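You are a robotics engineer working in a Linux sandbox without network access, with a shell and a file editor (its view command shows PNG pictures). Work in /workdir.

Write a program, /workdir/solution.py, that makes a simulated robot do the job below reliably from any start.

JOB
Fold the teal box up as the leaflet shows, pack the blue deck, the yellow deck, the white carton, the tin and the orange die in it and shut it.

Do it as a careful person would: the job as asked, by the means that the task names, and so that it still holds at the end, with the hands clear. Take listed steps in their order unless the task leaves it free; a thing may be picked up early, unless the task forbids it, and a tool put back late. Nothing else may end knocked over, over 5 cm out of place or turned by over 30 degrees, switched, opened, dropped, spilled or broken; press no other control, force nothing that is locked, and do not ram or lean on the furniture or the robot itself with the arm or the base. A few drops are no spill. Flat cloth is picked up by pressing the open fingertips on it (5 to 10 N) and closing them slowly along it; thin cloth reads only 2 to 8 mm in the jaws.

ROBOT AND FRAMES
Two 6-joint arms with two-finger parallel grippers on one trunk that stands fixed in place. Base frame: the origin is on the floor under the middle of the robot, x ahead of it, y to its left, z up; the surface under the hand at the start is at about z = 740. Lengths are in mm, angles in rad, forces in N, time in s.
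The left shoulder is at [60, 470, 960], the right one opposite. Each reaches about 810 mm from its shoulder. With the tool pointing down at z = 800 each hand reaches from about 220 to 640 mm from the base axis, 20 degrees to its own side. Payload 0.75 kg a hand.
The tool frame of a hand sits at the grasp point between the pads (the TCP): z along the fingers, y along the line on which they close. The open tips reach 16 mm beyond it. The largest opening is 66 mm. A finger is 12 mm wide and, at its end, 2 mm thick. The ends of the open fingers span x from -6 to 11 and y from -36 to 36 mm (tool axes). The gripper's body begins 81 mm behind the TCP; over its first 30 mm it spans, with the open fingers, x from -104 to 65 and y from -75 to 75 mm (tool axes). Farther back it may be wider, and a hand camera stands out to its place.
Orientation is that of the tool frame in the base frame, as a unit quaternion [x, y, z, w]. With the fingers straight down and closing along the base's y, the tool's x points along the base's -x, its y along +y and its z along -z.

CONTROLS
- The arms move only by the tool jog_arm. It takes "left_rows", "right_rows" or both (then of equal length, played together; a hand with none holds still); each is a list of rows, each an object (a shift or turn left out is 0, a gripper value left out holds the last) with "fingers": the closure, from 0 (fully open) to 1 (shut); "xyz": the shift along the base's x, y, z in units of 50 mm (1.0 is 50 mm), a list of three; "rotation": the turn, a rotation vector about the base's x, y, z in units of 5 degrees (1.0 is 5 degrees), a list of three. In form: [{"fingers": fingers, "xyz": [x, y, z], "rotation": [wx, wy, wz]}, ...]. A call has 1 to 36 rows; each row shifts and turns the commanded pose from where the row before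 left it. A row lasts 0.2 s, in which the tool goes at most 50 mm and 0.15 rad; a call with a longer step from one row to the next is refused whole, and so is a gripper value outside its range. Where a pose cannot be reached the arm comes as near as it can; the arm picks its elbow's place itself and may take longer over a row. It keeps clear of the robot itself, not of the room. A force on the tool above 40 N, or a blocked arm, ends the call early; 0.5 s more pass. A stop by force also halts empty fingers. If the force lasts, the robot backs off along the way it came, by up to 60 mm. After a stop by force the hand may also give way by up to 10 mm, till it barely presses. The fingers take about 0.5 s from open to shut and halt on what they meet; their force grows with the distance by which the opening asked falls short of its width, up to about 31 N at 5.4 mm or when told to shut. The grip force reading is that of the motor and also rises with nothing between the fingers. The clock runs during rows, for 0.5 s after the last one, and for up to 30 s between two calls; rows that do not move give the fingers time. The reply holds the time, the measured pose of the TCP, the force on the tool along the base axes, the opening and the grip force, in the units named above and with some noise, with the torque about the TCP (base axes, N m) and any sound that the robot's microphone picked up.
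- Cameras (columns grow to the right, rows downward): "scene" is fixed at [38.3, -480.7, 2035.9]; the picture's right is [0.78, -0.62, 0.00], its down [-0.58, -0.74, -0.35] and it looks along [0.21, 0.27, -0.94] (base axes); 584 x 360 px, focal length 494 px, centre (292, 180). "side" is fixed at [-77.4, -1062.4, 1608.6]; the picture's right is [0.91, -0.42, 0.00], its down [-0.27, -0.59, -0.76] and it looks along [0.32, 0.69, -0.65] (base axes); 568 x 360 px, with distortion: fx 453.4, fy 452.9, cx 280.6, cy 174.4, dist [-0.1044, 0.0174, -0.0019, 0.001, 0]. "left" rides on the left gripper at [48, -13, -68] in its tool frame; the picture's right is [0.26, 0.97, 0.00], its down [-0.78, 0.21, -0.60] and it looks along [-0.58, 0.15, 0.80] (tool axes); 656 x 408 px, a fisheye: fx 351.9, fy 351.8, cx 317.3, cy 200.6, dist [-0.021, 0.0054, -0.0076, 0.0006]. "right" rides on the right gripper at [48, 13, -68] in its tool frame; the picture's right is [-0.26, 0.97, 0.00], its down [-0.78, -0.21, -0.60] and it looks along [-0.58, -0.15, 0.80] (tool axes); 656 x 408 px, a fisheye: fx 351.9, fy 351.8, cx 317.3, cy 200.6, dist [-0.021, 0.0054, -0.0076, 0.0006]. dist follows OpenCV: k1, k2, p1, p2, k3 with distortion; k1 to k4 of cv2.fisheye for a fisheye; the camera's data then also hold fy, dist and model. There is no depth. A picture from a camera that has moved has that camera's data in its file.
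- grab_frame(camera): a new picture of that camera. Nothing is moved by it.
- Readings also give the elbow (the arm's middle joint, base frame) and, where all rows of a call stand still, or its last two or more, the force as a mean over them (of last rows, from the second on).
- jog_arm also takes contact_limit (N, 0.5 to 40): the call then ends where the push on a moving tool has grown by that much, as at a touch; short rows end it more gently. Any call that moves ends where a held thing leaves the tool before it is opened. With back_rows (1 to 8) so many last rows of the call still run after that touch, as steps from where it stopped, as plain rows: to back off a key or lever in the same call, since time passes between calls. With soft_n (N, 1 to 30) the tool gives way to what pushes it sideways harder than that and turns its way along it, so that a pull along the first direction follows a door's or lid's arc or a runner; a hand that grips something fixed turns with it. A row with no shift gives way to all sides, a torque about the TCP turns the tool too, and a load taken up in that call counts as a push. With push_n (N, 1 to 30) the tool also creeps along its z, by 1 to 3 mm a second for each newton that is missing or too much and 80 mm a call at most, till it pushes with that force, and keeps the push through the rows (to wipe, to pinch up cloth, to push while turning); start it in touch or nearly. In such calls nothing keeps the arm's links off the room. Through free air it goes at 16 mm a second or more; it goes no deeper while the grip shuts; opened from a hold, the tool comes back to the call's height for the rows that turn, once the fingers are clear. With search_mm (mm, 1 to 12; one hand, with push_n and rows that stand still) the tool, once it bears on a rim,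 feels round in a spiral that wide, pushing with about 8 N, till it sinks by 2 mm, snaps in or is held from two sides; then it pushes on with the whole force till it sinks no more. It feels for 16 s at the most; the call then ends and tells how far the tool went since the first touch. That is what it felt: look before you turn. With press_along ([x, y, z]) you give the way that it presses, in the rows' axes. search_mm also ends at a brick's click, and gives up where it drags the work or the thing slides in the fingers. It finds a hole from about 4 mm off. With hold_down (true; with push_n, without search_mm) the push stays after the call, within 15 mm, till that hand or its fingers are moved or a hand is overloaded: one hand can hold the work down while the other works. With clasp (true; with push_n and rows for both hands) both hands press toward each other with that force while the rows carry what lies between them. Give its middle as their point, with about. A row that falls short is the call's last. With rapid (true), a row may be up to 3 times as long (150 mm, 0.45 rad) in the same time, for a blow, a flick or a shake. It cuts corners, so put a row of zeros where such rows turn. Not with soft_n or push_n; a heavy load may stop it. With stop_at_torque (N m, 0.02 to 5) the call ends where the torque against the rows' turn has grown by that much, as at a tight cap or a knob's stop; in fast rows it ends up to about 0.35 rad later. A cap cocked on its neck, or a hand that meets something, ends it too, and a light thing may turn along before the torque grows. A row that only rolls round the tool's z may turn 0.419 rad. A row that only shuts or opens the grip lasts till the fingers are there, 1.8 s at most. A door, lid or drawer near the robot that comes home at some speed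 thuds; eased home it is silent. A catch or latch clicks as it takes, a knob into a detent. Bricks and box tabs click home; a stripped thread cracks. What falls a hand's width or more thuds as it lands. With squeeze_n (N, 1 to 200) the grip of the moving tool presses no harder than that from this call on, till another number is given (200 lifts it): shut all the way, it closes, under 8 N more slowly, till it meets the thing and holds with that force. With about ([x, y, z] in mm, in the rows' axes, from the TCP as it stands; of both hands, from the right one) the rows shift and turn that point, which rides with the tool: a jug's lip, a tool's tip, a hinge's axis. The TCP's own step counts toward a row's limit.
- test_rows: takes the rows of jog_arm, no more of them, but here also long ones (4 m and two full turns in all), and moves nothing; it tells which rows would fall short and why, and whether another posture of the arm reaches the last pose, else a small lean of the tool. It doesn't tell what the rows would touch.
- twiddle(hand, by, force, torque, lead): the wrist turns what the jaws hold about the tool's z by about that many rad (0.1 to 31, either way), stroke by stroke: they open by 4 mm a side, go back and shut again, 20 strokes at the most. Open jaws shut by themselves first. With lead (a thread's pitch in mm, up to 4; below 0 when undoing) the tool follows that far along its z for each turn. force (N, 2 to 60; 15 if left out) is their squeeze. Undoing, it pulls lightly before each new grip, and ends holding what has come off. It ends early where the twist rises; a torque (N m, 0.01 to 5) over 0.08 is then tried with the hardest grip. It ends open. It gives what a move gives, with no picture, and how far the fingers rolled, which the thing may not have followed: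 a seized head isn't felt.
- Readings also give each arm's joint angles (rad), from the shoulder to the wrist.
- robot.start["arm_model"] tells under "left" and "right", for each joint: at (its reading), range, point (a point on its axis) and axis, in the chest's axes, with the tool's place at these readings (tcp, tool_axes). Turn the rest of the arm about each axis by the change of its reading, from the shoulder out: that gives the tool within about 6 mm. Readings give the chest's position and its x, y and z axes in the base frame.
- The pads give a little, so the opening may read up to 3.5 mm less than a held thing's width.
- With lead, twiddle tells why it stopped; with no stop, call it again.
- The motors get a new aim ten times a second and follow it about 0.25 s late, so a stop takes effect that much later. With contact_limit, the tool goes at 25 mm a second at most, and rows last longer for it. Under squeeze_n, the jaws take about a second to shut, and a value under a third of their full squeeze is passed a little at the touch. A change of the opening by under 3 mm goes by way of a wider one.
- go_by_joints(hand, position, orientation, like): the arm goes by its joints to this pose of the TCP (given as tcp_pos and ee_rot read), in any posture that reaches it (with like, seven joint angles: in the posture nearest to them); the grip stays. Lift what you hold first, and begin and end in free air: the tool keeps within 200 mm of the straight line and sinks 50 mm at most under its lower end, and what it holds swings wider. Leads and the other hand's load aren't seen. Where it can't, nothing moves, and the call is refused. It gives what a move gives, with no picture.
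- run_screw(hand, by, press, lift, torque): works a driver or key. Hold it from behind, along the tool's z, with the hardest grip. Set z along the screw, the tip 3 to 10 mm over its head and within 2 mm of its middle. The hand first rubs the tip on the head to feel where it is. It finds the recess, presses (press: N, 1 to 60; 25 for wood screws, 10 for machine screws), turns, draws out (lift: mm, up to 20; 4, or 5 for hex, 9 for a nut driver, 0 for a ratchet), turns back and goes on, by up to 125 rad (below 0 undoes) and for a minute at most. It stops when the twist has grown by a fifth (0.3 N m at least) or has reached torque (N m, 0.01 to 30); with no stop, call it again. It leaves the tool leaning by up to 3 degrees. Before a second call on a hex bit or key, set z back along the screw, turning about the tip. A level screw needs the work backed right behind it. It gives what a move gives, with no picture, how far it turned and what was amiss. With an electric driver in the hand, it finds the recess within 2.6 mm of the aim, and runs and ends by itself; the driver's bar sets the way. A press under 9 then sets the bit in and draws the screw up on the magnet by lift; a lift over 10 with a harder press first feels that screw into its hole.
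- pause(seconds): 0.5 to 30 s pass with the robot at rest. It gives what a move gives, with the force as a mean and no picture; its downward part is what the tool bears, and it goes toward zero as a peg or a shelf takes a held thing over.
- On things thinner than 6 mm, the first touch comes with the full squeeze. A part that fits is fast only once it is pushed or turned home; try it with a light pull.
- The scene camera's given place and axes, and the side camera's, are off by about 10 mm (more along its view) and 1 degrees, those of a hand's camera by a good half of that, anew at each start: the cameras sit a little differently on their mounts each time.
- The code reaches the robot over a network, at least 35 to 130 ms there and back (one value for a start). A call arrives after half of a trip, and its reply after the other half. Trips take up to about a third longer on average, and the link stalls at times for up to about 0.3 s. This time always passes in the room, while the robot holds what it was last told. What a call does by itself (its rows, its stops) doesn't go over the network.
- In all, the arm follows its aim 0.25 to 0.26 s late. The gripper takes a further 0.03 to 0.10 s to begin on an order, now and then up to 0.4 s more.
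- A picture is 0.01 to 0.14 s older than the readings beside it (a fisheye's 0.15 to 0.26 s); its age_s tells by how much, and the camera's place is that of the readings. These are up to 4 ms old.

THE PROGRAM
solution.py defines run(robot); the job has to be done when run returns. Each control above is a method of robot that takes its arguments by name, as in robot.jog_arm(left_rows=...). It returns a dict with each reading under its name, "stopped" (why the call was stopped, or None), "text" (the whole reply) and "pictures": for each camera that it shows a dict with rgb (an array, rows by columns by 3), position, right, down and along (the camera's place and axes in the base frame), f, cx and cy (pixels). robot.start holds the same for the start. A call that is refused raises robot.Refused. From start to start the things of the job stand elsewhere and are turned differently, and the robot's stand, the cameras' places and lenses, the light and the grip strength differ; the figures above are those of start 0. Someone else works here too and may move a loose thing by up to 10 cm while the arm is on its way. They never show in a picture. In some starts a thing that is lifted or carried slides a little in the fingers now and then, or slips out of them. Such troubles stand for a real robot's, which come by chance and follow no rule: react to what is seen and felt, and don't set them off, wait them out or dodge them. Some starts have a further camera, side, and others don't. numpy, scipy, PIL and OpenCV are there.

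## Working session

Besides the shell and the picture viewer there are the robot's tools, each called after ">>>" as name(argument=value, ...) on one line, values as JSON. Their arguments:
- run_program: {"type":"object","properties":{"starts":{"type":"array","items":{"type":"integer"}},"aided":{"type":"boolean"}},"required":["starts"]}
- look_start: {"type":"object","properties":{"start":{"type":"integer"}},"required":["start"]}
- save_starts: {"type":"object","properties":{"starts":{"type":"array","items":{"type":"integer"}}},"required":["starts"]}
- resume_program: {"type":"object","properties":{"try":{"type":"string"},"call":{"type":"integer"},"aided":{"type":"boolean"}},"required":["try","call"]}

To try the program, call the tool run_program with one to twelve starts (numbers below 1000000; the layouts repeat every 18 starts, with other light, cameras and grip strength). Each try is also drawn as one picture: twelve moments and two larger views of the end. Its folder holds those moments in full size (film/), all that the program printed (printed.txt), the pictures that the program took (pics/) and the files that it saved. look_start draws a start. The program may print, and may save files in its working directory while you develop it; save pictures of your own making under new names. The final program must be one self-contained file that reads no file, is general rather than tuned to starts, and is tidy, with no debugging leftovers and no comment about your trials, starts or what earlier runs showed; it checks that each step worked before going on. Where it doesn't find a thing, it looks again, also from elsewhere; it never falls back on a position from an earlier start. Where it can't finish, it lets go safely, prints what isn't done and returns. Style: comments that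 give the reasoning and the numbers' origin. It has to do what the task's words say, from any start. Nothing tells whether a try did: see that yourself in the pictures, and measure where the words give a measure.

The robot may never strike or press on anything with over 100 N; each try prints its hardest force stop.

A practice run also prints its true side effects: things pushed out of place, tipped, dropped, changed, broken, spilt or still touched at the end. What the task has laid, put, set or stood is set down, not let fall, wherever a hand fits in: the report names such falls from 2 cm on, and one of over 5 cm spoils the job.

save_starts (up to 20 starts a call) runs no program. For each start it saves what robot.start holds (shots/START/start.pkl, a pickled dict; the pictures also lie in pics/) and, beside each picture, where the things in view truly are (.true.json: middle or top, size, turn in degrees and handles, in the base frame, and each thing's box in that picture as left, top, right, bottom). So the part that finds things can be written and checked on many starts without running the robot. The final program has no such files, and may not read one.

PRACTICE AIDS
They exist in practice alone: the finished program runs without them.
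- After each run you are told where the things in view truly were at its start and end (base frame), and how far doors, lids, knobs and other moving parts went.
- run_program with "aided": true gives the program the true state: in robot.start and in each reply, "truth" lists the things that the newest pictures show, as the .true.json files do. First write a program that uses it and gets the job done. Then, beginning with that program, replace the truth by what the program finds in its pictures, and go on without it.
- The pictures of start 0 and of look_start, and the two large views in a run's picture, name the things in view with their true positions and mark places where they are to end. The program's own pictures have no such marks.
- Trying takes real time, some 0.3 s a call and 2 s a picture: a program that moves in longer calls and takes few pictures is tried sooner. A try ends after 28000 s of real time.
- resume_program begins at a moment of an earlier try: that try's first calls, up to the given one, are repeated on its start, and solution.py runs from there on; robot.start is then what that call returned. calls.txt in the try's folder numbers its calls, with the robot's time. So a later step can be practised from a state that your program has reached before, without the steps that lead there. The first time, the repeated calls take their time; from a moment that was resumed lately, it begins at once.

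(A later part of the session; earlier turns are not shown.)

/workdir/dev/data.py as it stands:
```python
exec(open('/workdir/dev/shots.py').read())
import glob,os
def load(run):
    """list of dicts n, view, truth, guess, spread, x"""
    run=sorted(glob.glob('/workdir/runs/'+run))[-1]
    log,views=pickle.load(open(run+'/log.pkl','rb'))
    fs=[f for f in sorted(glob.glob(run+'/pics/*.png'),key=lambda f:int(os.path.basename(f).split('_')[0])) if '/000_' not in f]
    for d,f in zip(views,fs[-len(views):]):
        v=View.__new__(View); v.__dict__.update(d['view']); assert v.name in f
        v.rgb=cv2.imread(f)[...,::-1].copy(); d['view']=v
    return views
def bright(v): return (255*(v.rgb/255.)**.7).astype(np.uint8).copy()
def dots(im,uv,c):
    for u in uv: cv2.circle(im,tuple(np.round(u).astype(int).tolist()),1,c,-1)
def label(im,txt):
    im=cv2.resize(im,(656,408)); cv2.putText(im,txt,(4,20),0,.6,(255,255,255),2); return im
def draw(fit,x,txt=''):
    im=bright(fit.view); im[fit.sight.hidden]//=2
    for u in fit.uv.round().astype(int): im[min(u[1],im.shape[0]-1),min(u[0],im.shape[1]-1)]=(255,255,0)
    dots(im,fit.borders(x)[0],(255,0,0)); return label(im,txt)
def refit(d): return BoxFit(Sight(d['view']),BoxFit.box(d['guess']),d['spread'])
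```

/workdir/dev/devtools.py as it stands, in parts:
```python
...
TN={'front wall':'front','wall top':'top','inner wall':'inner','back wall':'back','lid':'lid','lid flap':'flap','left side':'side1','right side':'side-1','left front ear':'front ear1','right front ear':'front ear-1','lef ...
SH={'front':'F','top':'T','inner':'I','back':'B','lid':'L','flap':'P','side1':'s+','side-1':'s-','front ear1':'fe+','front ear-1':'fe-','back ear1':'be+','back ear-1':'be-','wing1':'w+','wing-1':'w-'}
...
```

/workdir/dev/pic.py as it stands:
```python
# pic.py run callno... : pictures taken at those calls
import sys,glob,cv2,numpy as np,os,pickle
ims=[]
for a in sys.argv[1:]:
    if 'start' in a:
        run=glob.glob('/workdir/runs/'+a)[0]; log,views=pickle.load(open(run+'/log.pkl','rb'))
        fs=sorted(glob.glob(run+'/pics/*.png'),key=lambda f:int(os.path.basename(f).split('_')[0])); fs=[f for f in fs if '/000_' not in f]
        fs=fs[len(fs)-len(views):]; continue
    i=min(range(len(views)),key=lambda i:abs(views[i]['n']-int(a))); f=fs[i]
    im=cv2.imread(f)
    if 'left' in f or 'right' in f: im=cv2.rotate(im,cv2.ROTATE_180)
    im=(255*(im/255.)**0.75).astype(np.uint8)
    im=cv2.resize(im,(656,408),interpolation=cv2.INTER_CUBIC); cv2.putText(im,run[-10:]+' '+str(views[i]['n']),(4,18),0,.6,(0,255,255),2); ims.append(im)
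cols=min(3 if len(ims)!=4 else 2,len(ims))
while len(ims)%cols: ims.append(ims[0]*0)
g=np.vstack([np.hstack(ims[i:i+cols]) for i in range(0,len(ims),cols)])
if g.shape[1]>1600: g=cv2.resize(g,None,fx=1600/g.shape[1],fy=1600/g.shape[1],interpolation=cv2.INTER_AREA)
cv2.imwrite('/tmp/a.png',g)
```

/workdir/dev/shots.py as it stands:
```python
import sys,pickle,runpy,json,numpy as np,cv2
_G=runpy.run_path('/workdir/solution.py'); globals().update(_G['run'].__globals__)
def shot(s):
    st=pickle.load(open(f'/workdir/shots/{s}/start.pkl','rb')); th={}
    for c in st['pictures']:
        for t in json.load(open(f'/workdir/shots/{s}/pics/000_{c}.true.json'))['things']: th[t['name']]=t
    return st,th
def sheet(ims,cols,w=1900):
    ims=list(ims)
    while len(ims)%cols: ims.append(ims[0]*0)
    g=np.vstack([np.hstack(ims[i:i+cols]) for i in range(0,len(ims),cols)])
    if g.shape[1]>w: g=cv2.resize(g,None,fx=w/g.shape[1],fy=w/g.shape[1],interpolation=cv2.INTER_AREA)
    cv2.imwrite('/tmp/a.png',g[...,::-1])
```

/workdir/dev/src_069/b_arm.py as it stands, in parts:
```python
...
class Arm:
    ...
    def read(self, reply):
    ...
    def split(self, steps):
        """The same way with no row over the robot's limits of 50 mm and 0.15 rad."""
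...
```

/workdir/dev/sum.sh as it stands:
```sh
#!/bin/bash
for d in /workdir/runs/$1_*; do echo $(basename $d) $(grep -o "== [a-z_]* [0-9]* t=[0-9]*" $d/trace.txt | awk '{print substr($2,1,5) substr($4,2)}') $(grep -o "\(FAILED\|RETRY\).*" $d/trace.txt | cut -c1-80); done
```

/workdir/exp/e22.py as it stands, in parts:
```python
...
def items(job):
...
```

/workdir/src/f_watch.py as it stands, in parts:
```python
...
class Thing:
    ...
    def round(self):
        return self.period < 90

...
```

```bash
cd /workdir; dev/sum.sh 073; for d in runs/073_*; do echo "$(basename $d | cut -c10-): $(grep -o "firm\|s[+-]=[0-9]*" <(sed -n '/== make_room/,/== side_walls/p' $d/trace.txt) | tr '\n' ' ') | $(sed -n '/== raise_lid/,/== wings/p' $d/trace.txt | grep -o "w[+-]=[0-9]*\|crease [0-9]* [0-9]*" | tr '\n' ' ') | $(sed -n '/== pack/,/== shut/p' $d/trace.txt | grep -o " [LP]=[0-9]*" | tr -d '\n')"; done; sed -n '/== flap/,$p' runs/073_start131/trace.txt | cut -c1-170
```

```text
073_start100 calib=54 make_=54 side_=351 ears=516 front=628 back_=698 raise=751 wings=885 flap=915 set_d=929 pack=1052 shut=1124 finis=1135
073_start122 calib=54 make_=54 side_=329 ears=482 front=608 back_=679 raise=736 wings=877 flap=905 set_d=920 pack=1032 shut=1103 finis=1116
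073_start131 calib=54 make_=78 side_=317 ears=462 front=579 back_=649 raise=702 wings=844 flap=873 set_d=887 pack=1049 RETRY the left arm can't reach [401. -63. 758.] RETRY the left arm can't reach [329. -74. 768.] RETRY the left arm can't reach [329. -67. 772.] RETRY the left hand can't reach its work FAILED the left hand can't reach its work
073_start19 calib=52 make_=52 side_=413 ears=563 front=676 back_=749 raise=803 wings=955 flap=985 set_d=1000 pack=1117 shut=1188 finis=1200
073_start205 calib=55 make_=55 side_=350 ears=505 front=625 back_=708 raise=764 wings=969 flap=1000 set_d=1015 pack=1128 shut=1201 finis=1214
073_start24 calib=53 make_=53 side_=336 ears=487 front=604 back_=677 raise=731 wings=881 flap=910 set_d=925 pack=1036 shut=1105 finis=1116
073_start33 calib=53 make_=53 side_=296 ears=446 front=561 back_=633 raise=686 wings=833 flap=863 set_d=877 pack=1006 shut=1077 finis=1089
073_start36 calib=54 make_=76 side_=397 ears=562 front=672 back_=744 raise=796 wings=936 flap=967 set_d=982 pack=1119 shut=1262 finis=1272
073_start47 calib=54 make_=54 side_=348 ears=495 front=603 back_=674 raise=727 wings=875 flap=905 set_d=920 pack=1068 shut=1135 finis=1146
073_start52 calib=55 make_=55 side_=333 ears=490 front=615 back_=695 raise=752 wings=965 flap=997 set_d=1012 pack=1161 shut=1235 finis=1246
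073_start58 calib=54 make_=54 side_=348 ears=495 front=607 back_=680 raise=733 wings=871 flap=903 set_d=917 pack=1086 shut=1156 finis=1167
073_start71 calib=55 make_=55 side_=328 ears=482 front=599 back_=672 raise=729 wings=870 flap=901 set_d=915 pack=1037 shut=1109 finis=1121
100: firm s+=7 firm s+=11 s+=26 s+=73 s+=82 s-=22 s-=74 s-=80  | w+=127 crease 10 14 w+=156 w-=126 crease 10 14 w-=158  |  L=49 P=103 L=76 P=119 L=80 P=90 L=90
122: firm s+=24 s+=68 s+=81 s-=19 s-=68 s-=81  | w+=128 crease 10 14 w+=159 w-=128 crease 10 14 w-=160  |  L=48 P=106 L=70 L=81 P=86 L=94
131: firm s+=4 s+=22 s+=70 s+=82 s-=22 s-=72 s-=81  | w+=127 crease 10 14 w+=158 w-=127 crease 10 14 w-=87  |  L=50 P=89 L=63 P=100 P=137 P=83 L=34 L=52 P=86 L=65 P=79 P= L=94 P= L=54 L=65 L=56 P= L=74 P= L=81 P= L=54 L=65 L=56
19: firm s+=6 firm s+=12 s+=24 s+=37 s+=71 s+=82 s-=24 s-=71 s-=81  | w+=127 crease 10 14 w+=158 w-=127 crease 10 14 w-=155  |  L=48 P=106 L=74 P=113 L=80 P=87 L=93
205: firm s+=22 s+=73 s+=82 s-=22 s-=72 s-=82  | w+=127 crease 10 14 w+=159 w-=125 crease 10 14 w-=80 crease 13 14 w-=154 crease 8 200 w-=160  |  L=52 P=106 L=75 P=116 L=81 P=90 L=90
24: firm s+=20 s+=74 s+=82 s-=24 s-=73 s-=81  | w+=127 crease 10 14 w+=159 w-=126 crease 10 14 w-=154  |  L=49 P=100 L=73 P=109 L=80 P=87 L=93
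33: firm s+=7 s+=22 s+=66 s+=81 s-=7 s-=24 s-=70 s-=81  | w+=127 crease 10 14 w+=155 w-=128 crease 10 14 w-=160  |  L=48 P=100 L=71 L=81 P=86 L=93
36: firm s+=4 s+=18 s+=36 s+=72 s+=82 s-=17 s-=43 s-=74 s-=81  | w+=128 crease 10 14 w+=162 w-=130 crease 10 14 w-=159  |  L=13 L=44 P=98 L=27 L=17 P=57 L=34 L=52 P=106 L=78 P=112 L=83 P=87 L=92
47: firm s+=8 s+=23 s+=71 s+=82 s-=21 s-=73 s-=81  | w+=127 crease 10 14 w+=160 w-=126 crease 10 14 w-=157  |  L=54 P=116 L=75 L=81 P=91 L=86 L=91
52: firm s+=7 s+=20 s+=73 s+=82 s-=23 s-=70 s-=81  | w+=127 crease 10 14 w+=154 w-=127 crease 10 14 w-=154 crease 13 14 w-=86 crease 8 200 w-=158  |  L=50 P=109 L=76 P=112 P=87 L=93
58: firm s+=9 s+=25 s+=74 s+=82 s-=22 s-=72 s-=81  | w+=127 crease 10 14 w+=156 w-=127 crease 10 14 w-=154  |  L=53 P=108 L=74 P=118 L=79 P=88 L=92
71: firm s+=22 s+=73 s+=81 s-=23 s-=72 s-=80  | w+=126 crease 10 14 w+=152 w-=126 crease 10 14 w-=159  |  L=48 P=102 L=74 P=108 L=80 P=86 L=94
== flap 283 t=873
[289l -62,124,228 o66 SEE 0.95/1110 dz-2 e4,-4,0 L+11 | 354,-100,0 P=56 ]
== set_down 289 t=887
<blue 0.49 107,151,2 e1,19,0 > <blue 0.95 109,132,3 e3,0,1 > <blue 0.72 97,137,3 e-8,5,1 > right 20 w52 [304r 43,-33,61 o52 SEE 0.77/1112 dz-0 e-3,3,1 B-8 | 354,-100,0 B=
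[307r 36,-34,91 o66 SEE 0.64/868 dz0 e-4,7,1 B-8 | 355,-102,0 ]
<blue 0.58 35,-34,-1 e-5,2,0 > <yell 0.61 10,128,-6 e-9,3,0 > right 0 w52 [314r -35,-22,58 o52 BLIND 0.56/856 dz0 e-5,5,0 B-8 | 355,-102,0 ]
[317r -33,-33,92 o66 BLIND 0.56/1118 dz1 e-4,5,0 B-8 | 355,-102,0 ]
<yell 0.84 -36,-35,1 e-5,3,1 > <whit 0.86 20,226,3 e1,1,0 > <whit 0.81 20,226,4 e1,1,1 > left 12 w40 [327l 43,43,72 o40 SEE 0.67/512 dz1 e-1,5,0 | 355,-102,0 ]
RETRY the left arm can't reach [401. -63. 758.] 
   !! 328 row 15 (left): force on tool changed by as much as was asked
[334r -40,-117,266 o66 SEE 0.91/1010 dz0 e-3,4,0 B-6 L+7 | 355,-102,0 ]
<whit 0.21 16,229,5 e-26,191,5 > <whit 0.44 16,229,5 e-26,191,5 > <whit 0.65 46,26,0 e4,-12,0 > <tin 0.86 112,226,0 e2,1,0 > <tin 0.82 110,227,0 e0,2,0 > left 12 w45 [350
[353l -40,35,88 o66 SEE 0.94/1249 dz-2 e1,3,-1 | 355,-102,0 ]
<tin 0.79 -40,27,0 e0,0,0 > <oran 0.89 58,323,12 e2,3,-2 > <oran 0.82 58,321,14 e2,2,0 > left 12 w24 [362l 2,33,69 o24 SEE 0.97/627 dz-3 e1,3,-1 | 355,-102,0 ]
[365l -1,27,87 o65 SEE 0.92/827 dz-2 e1,2,0 | 355,-102,0 ]
<oran 0.63 0,22,-2 e-1,0,-1 > == pack 365 t=1049
[369l -34,79,41 o0 F-2,3,19 | 355,-102,0 ]
[375l -31,160,120 o66 SEE 0.91/931 dz1 e-1,-9,0 be--6 be+-7 | 355,-99,-1 B=91 L=50 be-=95 be+=95 ]
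[382l -31,46,86 o43 F0,2,3 | 354,-98,-1 P=89 L=63 be-=89 ]
[385l -24,26,98 o45 F-5,13,19 | 358,-98,-2 B=79 P=100 be+=89 ]
  !! 386 row 9 (left): held thing left tool
  !! 387 row 2 (left): held thing left tool
[390l -27,33,87 o46 F-2,3,26 | 356,-93,-2 B=88 P=137 ]
[394l -62,108,229 o66 SEE 0.97/1339 dz-2 e4,-7,0 w-+6 P-12 L+10 w++5 | 355,-92,-2 B=45 P=83 L=34 ]
[399l -30,78,46 o0 F-2,2,24 | 355,-92,-2 ]
[405l -30,157,118 o66 SEE 0.73/928 dz-1 e1,-10,0 w-+6 P-12 | 355,-92,-2 B=89 L=52 ]
  !! 411 row 2 (left): held thing left tool
  !! 412 row 7 (left): held thing left tool
[414l -35,41,96 o40 F-1,1,5 | 354,-92,-2 B=83 P=86 L=65 ]
[417l -22,30,106 o45 F-8,21,23 | 362,-96,-3 B=79 P=79 ]
  !! 419 row 36 (left): held thing left tool
[421l -22,67,41 o41 F-3,11,12 | 365,-106,-2 B=87 P=-54 L=94 ]
[425l -66,132,230 o66 SEE 0.73/862 dz-3 e5,-3,1 B+5 w-+6 P+67 L-26 | 364,-113,-2 B=50 P=-4 L=54 ]
[429l -30,79,45 o0 F-3,6,25 | 364,-113,-2 ]
  !! 432 row 33 (right): force on tool passed its limit at 40 N (readings are f
[436l -29,151,116 o66 SEE 0.74/653 dz0 e-2,-5,-1 B+29 w-+8 L+24 be--16 w++7 be+-17 | 371,-109,1 B=63 L=65 be-=105 w+=86 be+=105 ]
[443l -26,59,24 o40 F-3,15,1 | 367,-122,-2 B=91 L=56 be-=96 be+=96 ]
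[446l -17,56,59 o37 F-4,21,4 | 371,-119,-3 t13 B=86 P=-50 L=74 be-=90 ]
[449l -9,63,73 o38 F-5,26,25 | 377,-124,-2 t22 P=-66 L=81 ]
[453l -43,145,234 o66 SEE 0.82/747 dz-1 e6,0,0 B+11 w-+6 P+64 L-26 w++5 | 357,-139,2 B=51 P=-9 L=54 be+=88 ]
[457l -32,81,42 o0 F-2,3,22 | 357,-139,2 ]
  !! 460 row 34 (right): force on tool passed its limit at 41 N (readings are f
[464l -26,153,119 o66 SEE 0.74/645 dz1 e-4,-5,-1 B+30 w-+7 L+24 be--12 w++6 be+-15 | 368,-133,6 B=62 L=65 be-=103 be+=102 ]
RETRY the left arm can't reach [329. -74. 768.] 
 RETRY the left arm can't reach [329. -67. 772.] 
 [475r -58,-121,270 o65 SEE 0.89/1466 dz-2 e-3,5,0 w-+8 w++7 | 368,-132,6 B=53 L=56 be-=90 ]
RETRY the left hand can't reach its work 
 FAILED the left hand can't reach its work
```

```bash
cd /workdir; for d in runs/073_*; do echo "-- $(basename $d | cut -c10-)"; sed -n '/== raise_lid/,/== wings/p' $d/trace.txt | tr '\n' ' ' | sed 's/!! [0-9]* row [0-9]* (right): held thing left tool/!/g; s/  */ /g' | grep -o "crease[^]]*\][^]]*\]" | sed 's/SEE//; s/o6[0-9]//; s/dz-*[0-9]//' | cut -c1-210; done; sed -n '/== pack/,/== shut/p' runs/073_start36/trace.txt | cut -c1-170
```

```text
-- 100
crease 10 14 50/57 28/29 ! [275r 64,-191,99 o14 F2,0,2 | 395,-108,-1 L=3 w+=156 ] [279r -5,-195,292   0.87/571  e8,8,1 | 395,-105,-1 ]
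crease 10 14 59/57 25/29 [296r -62,-192,101 o15 F1,0,0 | 393,-104,-2 w-=158 P=1 L=2 ] [300r -79,-198,295   0.83/1166  e9,7,0 B-5 | 394,-105,-1 ]
-- 122
crease 10 14 53/57 27/29 ! [276r 65,-186,107 o15 F0,-2,4 | 398,-103,0 w+=159 L=5 ] [280r -5,-190,293   0.82/622  e4,4,0 | 399,-105,0 ]
crease 10 14 53/57 25/29 ! [300r -64,-183,108 o15 F1,3,1 | 399,-101,0 w-=160 ] [304r -77,-193,293   0.83/1308  e5,4,0 | 398,-105,0 B=38 ]
-- 131
crease 10 14 53/57 27/29 ! [248r 64,-189,101 o15 F0,0,1 | 406,-110,0 L=2 w+=158 ] [252r -12,-191,309   0.87/620  e0,5,0 | 406,-112,0 ]
crease 10 14 58/56 25/29 ! [270r -63,-197,96 o14 F0,-1,1 | 405,-116,-2 w-=87 P=1 L=-1 ] [274r -88,-199,316   0.80/1191  e0,3,0 | 408,-111,0 ]
-- 19
crease 10 14 52/57 27/29 ! [285r 64,-191,98 o15 F2,-1,2 | 401,-91,0 w+=158 L=2 ] [289r -11,-188,307   0.84/679  e4,-6,-1 | 401,-94,0 ]
crease 10 14 59/57 25/29 ! [310r -61,-196,97 o15 F2,1,1 | 399,-96,-2 P=1 L=-2 w-=155 ] [314r -80,-196,307   0.75/1100  e4,-8,-1 | 401,-91,0 ]
-- 205
crease 10 14 50/57 28/29 ! [267r 63,-187,105 o14 F0,-1,2 | 402,-91,1 L=4 w+=159 ] [271r -3,-187,292   0.89/704  e3,-5,-2 | 402,-93,1 ]
crease 10 14 58/57 ! 14/29 [292r -66,-199,90 o14 F0,1,2 | 406,-92,1 w-=80 P=1 L=-2 ] [296r -79,-199,292   0.90/1312  e5,-5,-2 | 405,-92,1 ]
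crease 13 14 54/54 22/31 ! [303r -63,-200,93 o14 F1,0,0 | 402,-96,-2 w-=154 ] [307r -81,-197,295   0.83/1182  e9,-3,-1 | 404,-93,0 ]
crease 8 200 20/55 14/27 [313r -63,-202,87 o14 F0,0,2 | 409,-89,3 w-=160 ] [317r -74,-191,295   0.85/1190  e5,-6,-2 | 407,-95,1 ]
-- 24
crease 10 14 52/56 27/29 [270r 64,-189,104 o15 F0,0,0 | 396,-99,-1 L=4 w+=159 ] [274r -16,-183,310   0.87/630  e4,1,1 B-5 | 396,-100,-1 ]
crease 10 14 57/57 25/29 ! [294r -63,-192,101 o18 F-1,0,1 | 396,-100,-1 P=1 L=1 w-=154 ] [298r -90,-191,308   0.83/1346  e5,0,0 | 396,-98,-1 T=82 ]
-- 33
crease 10 14 54/57 26/29 ! [246r 62,-187,101 o15 F0,0,1 | 396,-96,0 w+=155 P=1 L=2 ] [250r -23,-186,312   0.86/644  e5,1,1 B-6 | 398,-103,0 ]
crease 10 14 54/56 24/29 [267r -64,-189,102 o14 F1,2,2 | 397,-101,0 P=1 w-=160 ] [271r -94,-200,315   0.81/1296  e6,0,0 | 398,-99,0 ]
-- 36
crease 10 14 51/57 28/29 ! [287r 65,-194,97 o13 F1,-1,1 | 392,-115,1 L=2 w+=162 ] [291r -5,-185,302   0.85/712  e10,-14,-1 | 392,-113,1 ]
crease 10 14 59/57 24/29 [308r -62,-192,102 o14 F0,1,1 | 388,-117,0 P=1 w-=159 ] [312r -76,-189,307   0.79/1265  e13,-14,-2 | 389,-114,1 ]
-- 47
crease 10 14 50/56 28/29 ! [258r 65,-190,102 o12 F3,-1,1 | 399,-95,0 L=4 w+=160 ] [262r -6,-183,301   0.81/659  e6,-5,-1 | 399,-96,0 ]
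crease 10 14 58/57 22/29 ! [280r -62,-197,94 o15 F-1,-1,2 | 397,-98,-1 w-=157 P=1 L=-2 ] [284r -80,-193,302   0.82/1286  e7,-5,-2 | 398,-95,0 ]
-- 52
crease 10 14 49/56 28/29 ! [259r 64,-187,104 o15 F0,0,0 | 399,-102,-1 L=3 w+=154 ] [263r -5,-193,296   0.87/656  e5,4,0 | 399,-102,-1 ]
crease 10 14 59/56 22/29 ! [281r -63,-196,97 o15 F2,0,2 | 399,-106,-2 w-=154 P=1 L=-3 ] [285r -81,-202,300   0.86/1209  e10,5,1 B-6 | 400,-101,-2 ]
crease 13 14 54/54 14/31 ! [292r -66,-201,87 o14 F1,1,1 | 400,-100,-2 w-=86 L=11 ] [296r -84,-199,301   0.83/1176  e12,6,1 | 400,-102,-1 B=25 ]
crease 8 200 42/55 ! 14/27 [303r -64,-207,82 o14 F-2,0,2 | 400,-102,-1 w-=158 ] [307r -74,-201,298   0.91/1317  e8,2,1 | 399,-98,-2 ]
-- 58
crease 10 14 51/57 28/29 ! ! [252r 65,-189,103 o15 F0,-1,2 | 403,-94,-1 L=5 w+=156 ] [256r -13,-192,304   0.87/676  e-1,0,0 | 404,-99,0 B=38 ]
crease 10 14 58/56 19/29 ! ! [276r -63,-195,98 o15 F2,0,0 | 399,-102,-3 w-=154 P=1 L=-2 ] [280r -85,-199,312   0.82/1187  e0,-1,0 B-5 | 402,-100,0 ]
-- 71
crease 10 14 49/57 28/29 ! [265r 64,-190,103 o16 F-1,-1,2 | 395,-100,0 L=4 w+=152 ] [269r -14,-193,302   0.88/613  e8,-2,0 | 395,-97,0 ]
crease 10 14 56/56 17/29 [286r -63,-193,99 o15 F-1,1,0 | 395,-100,0 P=1 L=0 w-=159 ] [290r -91,-200,302   0.85/1192  e8,-2,-1 B-6 | 395,-101,1 ]
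<oran 0.74 3,29,1 e9,-1,0 > == pack 392 t=1119
[398l -41,97,10 o0 F0,0,1 | 337,-101,1 ]
[404l -38,147,120 o65 SEE 0.72/590 dz2 e18,-31,1 L+76 | 336,-69,-2 B=91 L=13 ]
[413l -22,59,28 o40 F-5,25,7 | 343,-95,-1 t3 L=44 be-=95 be+=95 ]
[416l -37,38,64 o37 F-4,13,3 | 334,-80,0 I=98 P=98 L=27 ]
  !! 417 row 9 (right): force on tool passed its limit at 43 N (readings are fr
  !! 418 row 8 (right): force on tool passed its limit at 43 N (readings are fr
[419l -30,37,84 o43 F2,-1,2 | 340,-75,0 L=17 ]
[423l -48,108,211 o66 SEE 0.94/988 dz-1 e11,-16,-1 | 340,-75,0 B=48 P=57 L=34 ]
[427l -29,79,45 o0 F-5,9,24 | 340,-77,0 ]
[433l -36,159,120 o66 SEE 0.88/736 dz4 e10,-22,-2 | 341,-77,0 B=91 L=52 be+=90 ]
[440l -31,49,84 o39 F-2,7,3 | 340,-82,0 B=85 P=106 L=78 be-=89 ]
[443l -29,46,61 o39 F-3,8,1 | 342,-85,0 P=112 L=83 ]
[446l -31,58,43 o42 F0,1,8 | 342,-83,0 P=87 L=92 ]
[450l -53,114,221 o66 SEE 0.93/1133 dz-2 e12,-15,0 | 342,-83,0 ]
== shut 450 t=1262
```

```bash
cd /workdir; python3 dev/pic.py 073_start131 365 375 382 385 390 394; sed -n '/== flap/,/== pack/p' runs/073_start36/trace.txt | cut -c1-150 | tail -8; head -2 runs/073_start36/trace.txt | cut -c1-200; for d in runs/073_*; do sed -n '/== pack/,/== shut/p' $d/trace.txt | grep -v '!!' | sed -n '2,4p' | sed 's/be[+-]*=*[0-9]*//g; s/ o[0-9]* / /; s/SEE [0-9./]* //' | tr '\n' ' ' | tr -s ' ' | cut -c1-220; echo; done
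```

```text
[361l -32,-31,85 o66 SEE 0.86/912 dz-3 e11,-10,-1 B-7 | 337,-100,1 be-=87 ]
<yell 0.56 -34,-36,0 e8,-2,1 > <whit 0.65 90,158,-86 e11,-10,0 > left 20 w40 [368l 48,39,71 o40 SEE 0.85/692 dz-3 e12,-7,-1 | 337,-100,1 ]
[371l 48,35,85 o66 SEE 0.96/885 dz-4 e12,-5,-2 B-8 | 337,-101,1 ]
<whit 0.61 48,32,1 e10,-3,-1 > <tin 0.80 94,253,1 e17,-8,0 > left 12 w45 [379l -45,41,69 o45 SEE 0.92/863 dz-3 e11,-10,-1 be-+5 | 337,-101,1 ]
[382l -44,30,86 o66 SEE 0.92/1168 dz-3 e11,-8,-1 B-8 | 337,-101,1 ]
<tin 0.79 -41,23,0 e12,-12,0 > <oran 0.87 6,205,12 e16,-12,-1 > left 12 w24 [389l 1,28,70 o24 SEE 0.92/438 dz-3 e11,-6,-1 | 337,-101,1 ]
[392l 3,25,86 o65 SEE 0.93/769 dz-4 e11,-5,-1 | 337,-101,1 ]
<oran 0.74 3,29,1 e9,-1,0 > == pack 392 t=1119
cal 9 2.4 scene 0.99 board [447.3  88.3] -12 <blue 0.91  e17,-15,0 > <yell 0.95  e16,-15,-2 > <whit 0.93  e17,-13,0 > <tin 0.86  e17,-13,0 > <oran 0.71  e16,-10,-13 > edge 246 == calibrate 25 t=54
board [446.6  92.9] -9 <blue 0.90  e18,-14,-2 > <yell 0.95  e17,-14,-2 > <whit 0.95  e17,-12,-1 > <tin 0.84  e18,-12,0 > <oran 0.75  e17,-10,-13 > edge 246 == make_room 33 t=76
[387l -30,82,43 F-1,3,24 | 341,-65,-1 ] [393l -33,152,120 dz-1 e5,4,1 | 341,-62,-1 B=91 L=49 ] [400l -31,49,83 F-2,5,3 | 339,-62,-1 B=85 P=103 L=76 ] 

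[378l -32,82,40 F-3,4,20 | 346,-63,0 ] [384l -30,149,122 dz-2 e0,3,0 | 346,-59,0 B=91 L=48 ] [392l -33,46,85 F-2,4,3 | 346,-61,0 B=87 P=106 L=70 ] 

[369l -34,79,41 F-2,3,19 | 355,-102,0 ] [375l -31,160,120 dz1 e-1,-9,0 | 355,-99,-1 B=91 L=50 ] [382l -31,46,86 F0,2,3 | 354,-98,-1 P=89 L=63 ] 

[396l -31,77,46 F-6,9,25 | 348,-76,0 ] [402l -31,153,122 dz2 e3,-10,0 | 348,-72,0 B=91 L=48 ] [408l -31,45,88 F1,3,4 | 348,-76,0 B=84 P=106 L=74 ] 

[397l -32,80,41 F-2,0,22 | 350,-52,0 ] [403l -31,153,121 dz0 e0,-9,-2 | 350,-48,0 B=91 L=52 ] [409l -31,46,85 F-1,4,3 | 349,-49,0 B=85 P=106 L=75 ] 

[375l -31,77,46 F-3,4,23 | 342,-57,-1 ] [381l -31,148,121 dz-1 e4,-4,0 | 342,-52,-1 B=91 L=49 ] [389l -32,50,85 F-1,6,4 | 340,-54,-1 B=87 P=100 L=73 ] 

[358l -30,78,45 F-2,1,22 | 350,-56,1 ] [364l -30,143,122 dz-2 e4,5,1 | 349,-52,0 B=91 L=48 ] [372l -33,46,87 F-1,2,2 | 348,-55,1 B=86 P=100 L=71 ] 

[398l -41,97,10 F0,0,1 | 337,-101,1 ] [404l -38,147,120 dz2 e18,-31,1 L+76 | 336,-69,-2 B=91 L=13 ] [413l -22,59,28 F-5,25,7 | 343,-95,-1 t3 L=44 ] 

[380l -31,78,44 F-5,9,23 | 346,-58,0 ] [386l -34,153,121 dz3 e7,-8,0 | 346,-55,-1 B=91 L=54 ] [393l -33,45,85 F-2,8,2 | 344,-55,0 B=86 P=116 L=75 ] 

[396l -31,79,43 F-1,2,22 | 347,-88,-2 ] [402l -31,152,122 dz1 e7,-6,1 | 346,-83,-2 L=50 B=91 ] [410l -29,46,86 F0,4,4 | 347,-86,-2 P=109 L=76 B=85 ] 

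[384l -30,79,42 F-4,10,23 | 358,-56,1 ] [390l -32,150,122 dz1 e0,-3,1 | 358,-53,1 B=91 L=53 ] [396l -29,46,87 F0,2,3 | 358,-52,1 B=84 P=108 L=74 ] 

[375l -31,83,39 F-2,5,22 | 340,-57,0 ] [381l -33,150,122 dz2 e7,-4,0 | 339,-53,0 B=91 L=48 ] [388l -30,44,88 F0,2,3 | 339,-58,0 B=84 P=102 L=74 ] 
```

View /tmp/a.png

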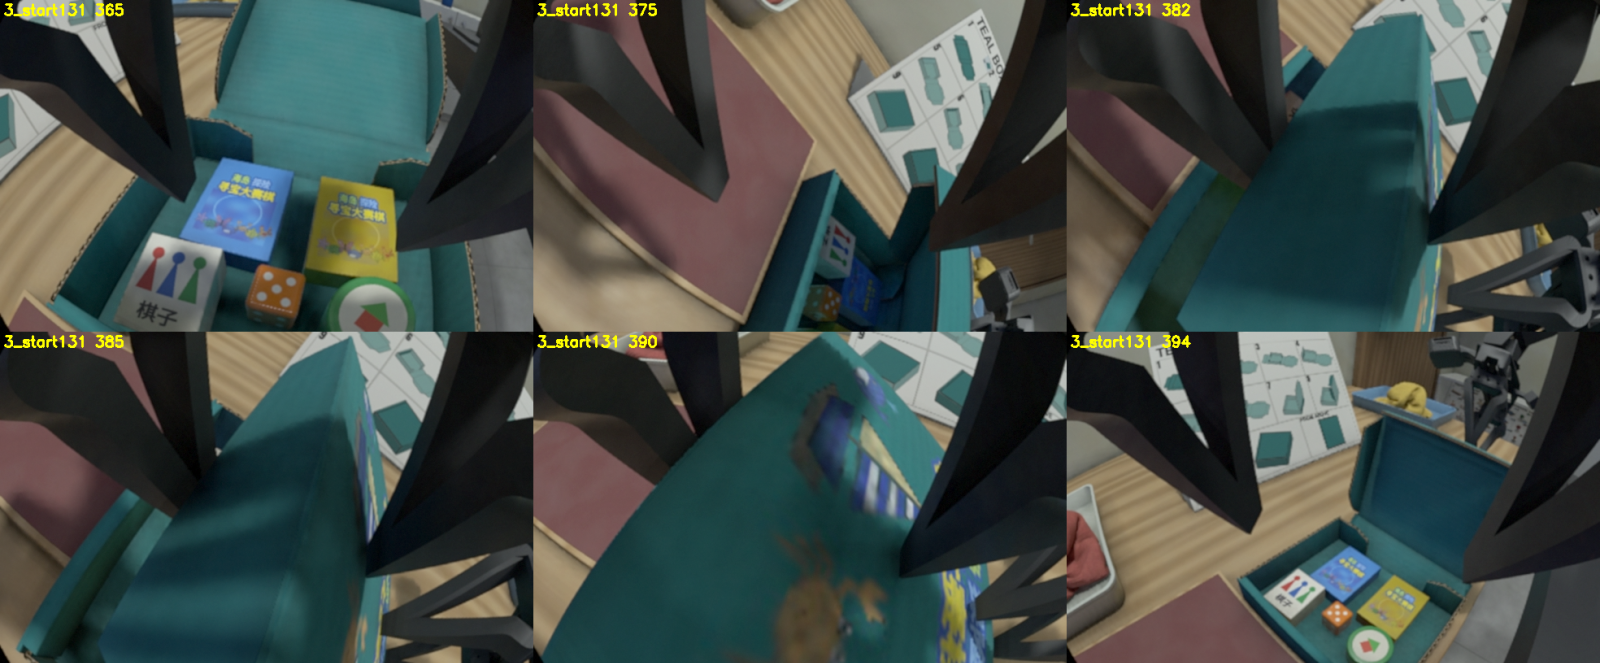

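```bash
cd /workdir; ls runs/073_start131/film; cat > /tmp/t.py <<'EOF'
import sys
exec(open('/workdir/dev/data.py').read())
for run,lo,hi in (('073_start131',360,418),('073_start52',390,416)):
  log,views=pickle.load(open('/workdir/runs/'+run+'/log.pkl','rb'))
  for v in views:
    if lo<=v['n']<=hi:
        t=v['truth']; print(v['n'],' '.join('%s=%.1f'%(SH[TN[n[9:]]],x['now']) for n,x in t.items() if n[9:] in TN), [ (n[:4],[round(c) for c in x['centre']],round(x['tilt'])) for n,x in t.items() if n in('teal box','white carton')])
EOF
python3 /tmp/t.py; grep -n "" runs/073_start131/calls.txt | sed -n '380,392p'
```

```text
00_0s.png
01_46s.png
02_74s.png
03_127s.png
04_211s.png
05_298s.png
06_485s.png
07_636s.png
08_791s.png
09_978s.png
10_1144s.png
11_1349s.png
362 P=56.0 s+=88.7 I=96.4 fe+=89.5 T=82.6 F=89.4 be+=88.0 fe-=89.5 s-=88.7 [('whit', [395, -60, 756], 0), ('teal', [355, -102, 741], 0)]
365 P=56.0 s+=88.7 I=96.4 fe+=89.5 T=82.6 F=89.4 be+=88.0 fe-=89.5 s-=88.7 [('whit', [408, -62, 756], 0), ('teal', [355, -102, 741], 0)]
369 P=56.0 s+=88.8 I=96.4 fe+=90.7 T=82.6 F=90.5 fe-=90.7 s-=88.8 be-=89.1 [('whit', [408, -62, 756], 0), ('teal', [355, -102, 741], 0)]
375 P=55.6 L=50.5 w-=86.5 T=82.6 be+=95.3 B=90.8 be-=95.4 w+=90.3 s-=88.8 [('whit', [408, -60, 756], 0), ('teal', [355, -99, 741], 0)]
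382 P=88.8 L=63.3 I=96.4 T=82.6 w-=86.6 F=89.4 B=88.0 be-=89.4 fe-=89.5 [('whit', [408, -59, 756], 0), ('teal', [354, -98, 741], 0)]
385 P=99.6 L=62.8 I=96.4 w-=86.4 T=82.6 F=89.4 be+=88.6 B=79.4 be-=88.6 [('whit', [412, -60, 756], 0), ('teal', [358, -98, 741], 0)]
390 P=137.0 L=60.4 I=96.4 w-=86.3 T=82.6 F=89.4 be+=89.4 B=88.2 be-=89.7 [('whit', [410, -55, 756], 0), ('teal', [356, -93, 741], 0)]
394 P=82.9 L=34.4 w-=86.6 T=82.6 be+=88.4 w+=89.7 be-=89.7 fe-=89.5 B=45.1 [('whit', [409, -54, 756], 0), ('teal', [355, -92, 741], 0)]
399 P=82.9 s+=88.8 I=94.5 fe+=89.7 T=84.6 F=89.6 fe-=89.8 s-=88.8 be-=89.7 [('whit', [409, -54, 756], 0), ('teal', [355, -92, 741], 0)]
405 P=82.9 L=52.5 w-=86.6 T=85.2 be+=89.5 B=89.4 be-=89.7 w+=89.7 s-=88.8 [('whit', [409, -54, 756], 0), ('teal', [355, -92, 741], 0)]
414 P=85.9 L=64.8 I=93.8 T=85.2 w-=86.5 F=89.3 be+=88.9 B=83.2 be-=89.4 [('whit', [408, -53, 756], 0), ('teal', [354, -92, 741], 0)]
417 P=78.7 L=63.3 I=93.8 T=85.2 w-=86.5 F=89.3 be+=88.6 B=79.0 be-=88.6 [('whit', [417, -60, 757], 1), ('teal', [362, -96, 742], 1)]
392 F=89.4 fe-=89.5 s+=88.6 be+=86.4 I=96.9 P=54.8 T=82.0 fe+=89.5 s-=89.3 [('whit', [399, -58, 756], 0), ('teal', [346, -88, 741], 0)]
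396 F=89.7 fe-=89.6 s+=88.7 I=96.9 P=54.8 be-=86.0 T=82.0 fe+=89.9 s-=89.3 [('whit', [399, -58, 756], 0), ('teal', [347, -88, 741], 0)]
402 w-=92.7 be+=90.0 B=90.6 P=54.4 be-=90.0 w+=86.7 L=49.8 T=82.0 s-=89.3 [('whit', [399, -53, 756], 0), ('teal', [346, -83, 741], 0)]
410 w-=91.8 F=89.4 fe-=89.5 B=84.7 P=108.6 I=96.9 be-=89.1 L=75.7 T=82.0 [('whit', [400, -57, 756], 0), ('teal', [347, -86, 741], 0)]
414 w-=91.6 F=89.4 fe-=89.5 B=85.2 P=111.6 I=96.9 be-=89.2 L=78.4 T=82.0 [('whit', [401, -59, 756], 0), ('teal', [348, -88, 741], 0)]
380:380 1092.2 s jog_arm
381:381 1095.1 s jog_arm
382:382 1095.2 s grab_frame
383:383 1097.6 s jog_arm
384:384 1101.2 s jog_arm
385:385 1101.2 s grab_frame
386:386 1103.5 s jog_arm
387:387 1104.3 s jog_arm
388:388 1108.3 s jog_arm
389:389 1114.6 s jog_arm
390:390 1114.6 s grab_frame
391:391 1117.6 s jog_arm
392:392 1123.2 s jog_arm
```

```bash
cd /workdir; cat > dev/moved.py <<'EOF'
import sys,glob,pickle,os
exec(open('/workdir/dev/data.py').read())
for run in sorted(glob.glob('/workdir/runs/'+sys.argv[1])):
    log,views=pickle.load(open(run+'/log.pkl','rb')); last={}; out=[]
    for v in views:
        for n,t in v['truth'].items():
            if n.startswith('teal box') and (n!='teal box' or v['n']>30): continue
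            c=np.array(t['centre'])
            if n in last and np.linalg.norm(c-last[n])>12 and abs(c[2]-last[n][2])<3 and c[2]<780 and not (n.split()[-1] in('deck','carton','tin','die') and c[2]<757): out.append('%d %s %s'%(v['n'],n,(c-last[n]).round()[:2]))
            last[n]=c
    stops=[(n,r['stopped'][:60]) for n,_,k,r in log if r['stopped'] and 'held' in r['stopped'] and n>0 and False]
    print(os.path.basename(run),out)
EOF
python3 dev/moved.py '073_*'; for d in runs/073_*; do sed -n '/== set_down/,/== pack/p' $d/trace.txt | grep -c '!!'; done | tr '\n' ' '; grep -h '!!' runs/073_*/trace.txt | grep -v "held thing\|heard" | cut -c1-110; cat dev/mock.py
```

```text
073_start100 []
073_start122 []
073_start131 ['33 white carton [ 0. 81.]', '33 tin [-1. 75.]', '33 blue deck [-5. 76.]', '33 orange die [ 4. 80.]', '33 yellow deck [-5. 82.]', '192 red parts board [ 0. 89.]']
073_start19 []
073_start205 []
073_start24 []
073_start33 []
073_start36 []
073_start47 ['328 white carton [72.  9.]']
073_start52 []
073_start58 []
073_start71 []
0 0 1 0 0 0 0 0 0 0 0 0 .13/5 b9/5 r40:-1/5 r49:0/6   !! 103 row 3 (right): force on tool passed its limit at 40 N (readings are fr
meet0 r55:1/6 r93:-16/0   !! 101 row 2 (right): force on tool passed its limit at 40 N (readings are fr
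   !! 328 row 15 (left): force on tool changed by as much as was asked
  !! 432 row 33 (right): force on tool passed its limit at 40 N (readings are f
  !! 460 row 34 (right): force on tool passed its limit at 41 N (readings are f
  !! 196 row 2 (left): force on tool passed its limit at 40 N (readings are fro
firm .16/0 .15/1 .14/2   !! 48 row 2 (right): force on tool passed its limit at 40 N (readings are fr
.14/0 .10/4 b11/9   !! 77 row 2 (right): force on tool passed its limit at 40 N (readings are fr
.15/2 .12/3 b9/5 r39:-1/4 r46:-0/5   !! 110 row 3 (right): force on tool passed its limit at 40 N (readings ar
  !! 417 row 9 (right): force on tool passed its limit at 43 N (readings are fr
  !! 418 row 8 (right): force on tool passed its limit at 43 N (readings are fr
# dry run: perfect arms, truth for vision.  mock.py START
import sys,os,pickle,runpy,numpy as np,io,contextlib,json
os.makedirs('/tmp/mock',exist_ok=True); os.chdir('/tmp/mock')
G=runpy.run_path('/workdir/solution.py'); G=G['run'].__globals__
s=int(sys.argv[1]); st=pickle.load(open(f'/workdir/shots/{s}/start.pkl','rb'))
th={}
for c in ['scene','side','left','right']:
    for t in json.load(open(f'/workdir/shots/{s}/pics/000_{c}.true.json'))['things']: th[t['name']]=t
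class Rb:
    start=st
    class Refused(Exception): pass
    def __getattr__(s,n):
        def f(**k):
            for h in('left','right'):
                rows=k.get(h+'_rows',[]); assert len(rows)<=36
                for r in rows: assert np.linalg.norm(r['xyz'])<1 and np.linalg.norm(r['rotation'])*5<8.59,r
            return dict(stopped=None,text='',pictures={k['camera']:st['pictures'][k['camera']]} if 'camera' in k else {})
        return f
play=G['Rig'].play
def play2(self,plans,**o):
    r=play(self,plans,**o)
    for h in plans:
        a=self.arms[h]; a.q=a.order+a.droop(a.q)-a.slack-a.give(a.q,a.push); a.opening=a.opening_asked; a.grip=10
    return r
G['Rig'].play=play2; G['MOCK']=True; G['calibrate_mount']=lambda *a,**k:None; G['save']=lambda *a:None; G['Sight']=lambda v:None
W=G['Watch']
def cal(j):
    t=th['teal box']; j.box=G['Box'](*t['centre'][:2],G['wrap'](t['yaw']-180))
    j.board_edge=[2,14,4,8,158,-105,97,53,53,58,58,51,99,51,152,42,8,58][s]; j.table_edge=[232,230,182,232,282,226,182,182,230,186,286,186,186,186,182,186,286,190][s]
    for t in j.things: u=th[t.name]; t.foot=np.r_[u['centre'][:2],749.]; t.yaw=u['yaw']
    j.park('left'); j.park('right')
    c=th.get('red parts board',th['white carton'])['centre']; j.board=np.array([[c[0]+a,j.board_edge+b] for a in (-100,100) for b in (0,300)],float)
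def mt(j):
    d=-9-j.board_edge; j.board_edge+=d; j.board[:,1]+=d
    for t in j.things: t.foot[1]+=d
W.map_table=mt; W.map_board=lambda j:(j.park('left'),j.park('right'))
REAL={55:81,45:56,85:91}
def see(j,hand,*a,**k):
    for n,d in j.doubt.items():
        if d>=12 and 'side' not in n:
            a=j.box.angle[n]; j.box.angle[n]=72 if 'wing' in n and a==55 else 92 if 'back ear' in n and a>60 else REAL.get(a,a)
        j.doubt[n]=min(d,3)
    return True
W.calibrate=cal; W.see=see; W.locate=lambda *a,**k:True
vp=W.viewpoints
def vp2(j,h,t,d):
    r=list(vp(j,h,t,d))
    if not r: print('noview',h,t.round(),end=' ')
    return r
W.viewpoints=vp2
G['run'](Rb()); print('mock ok')
```

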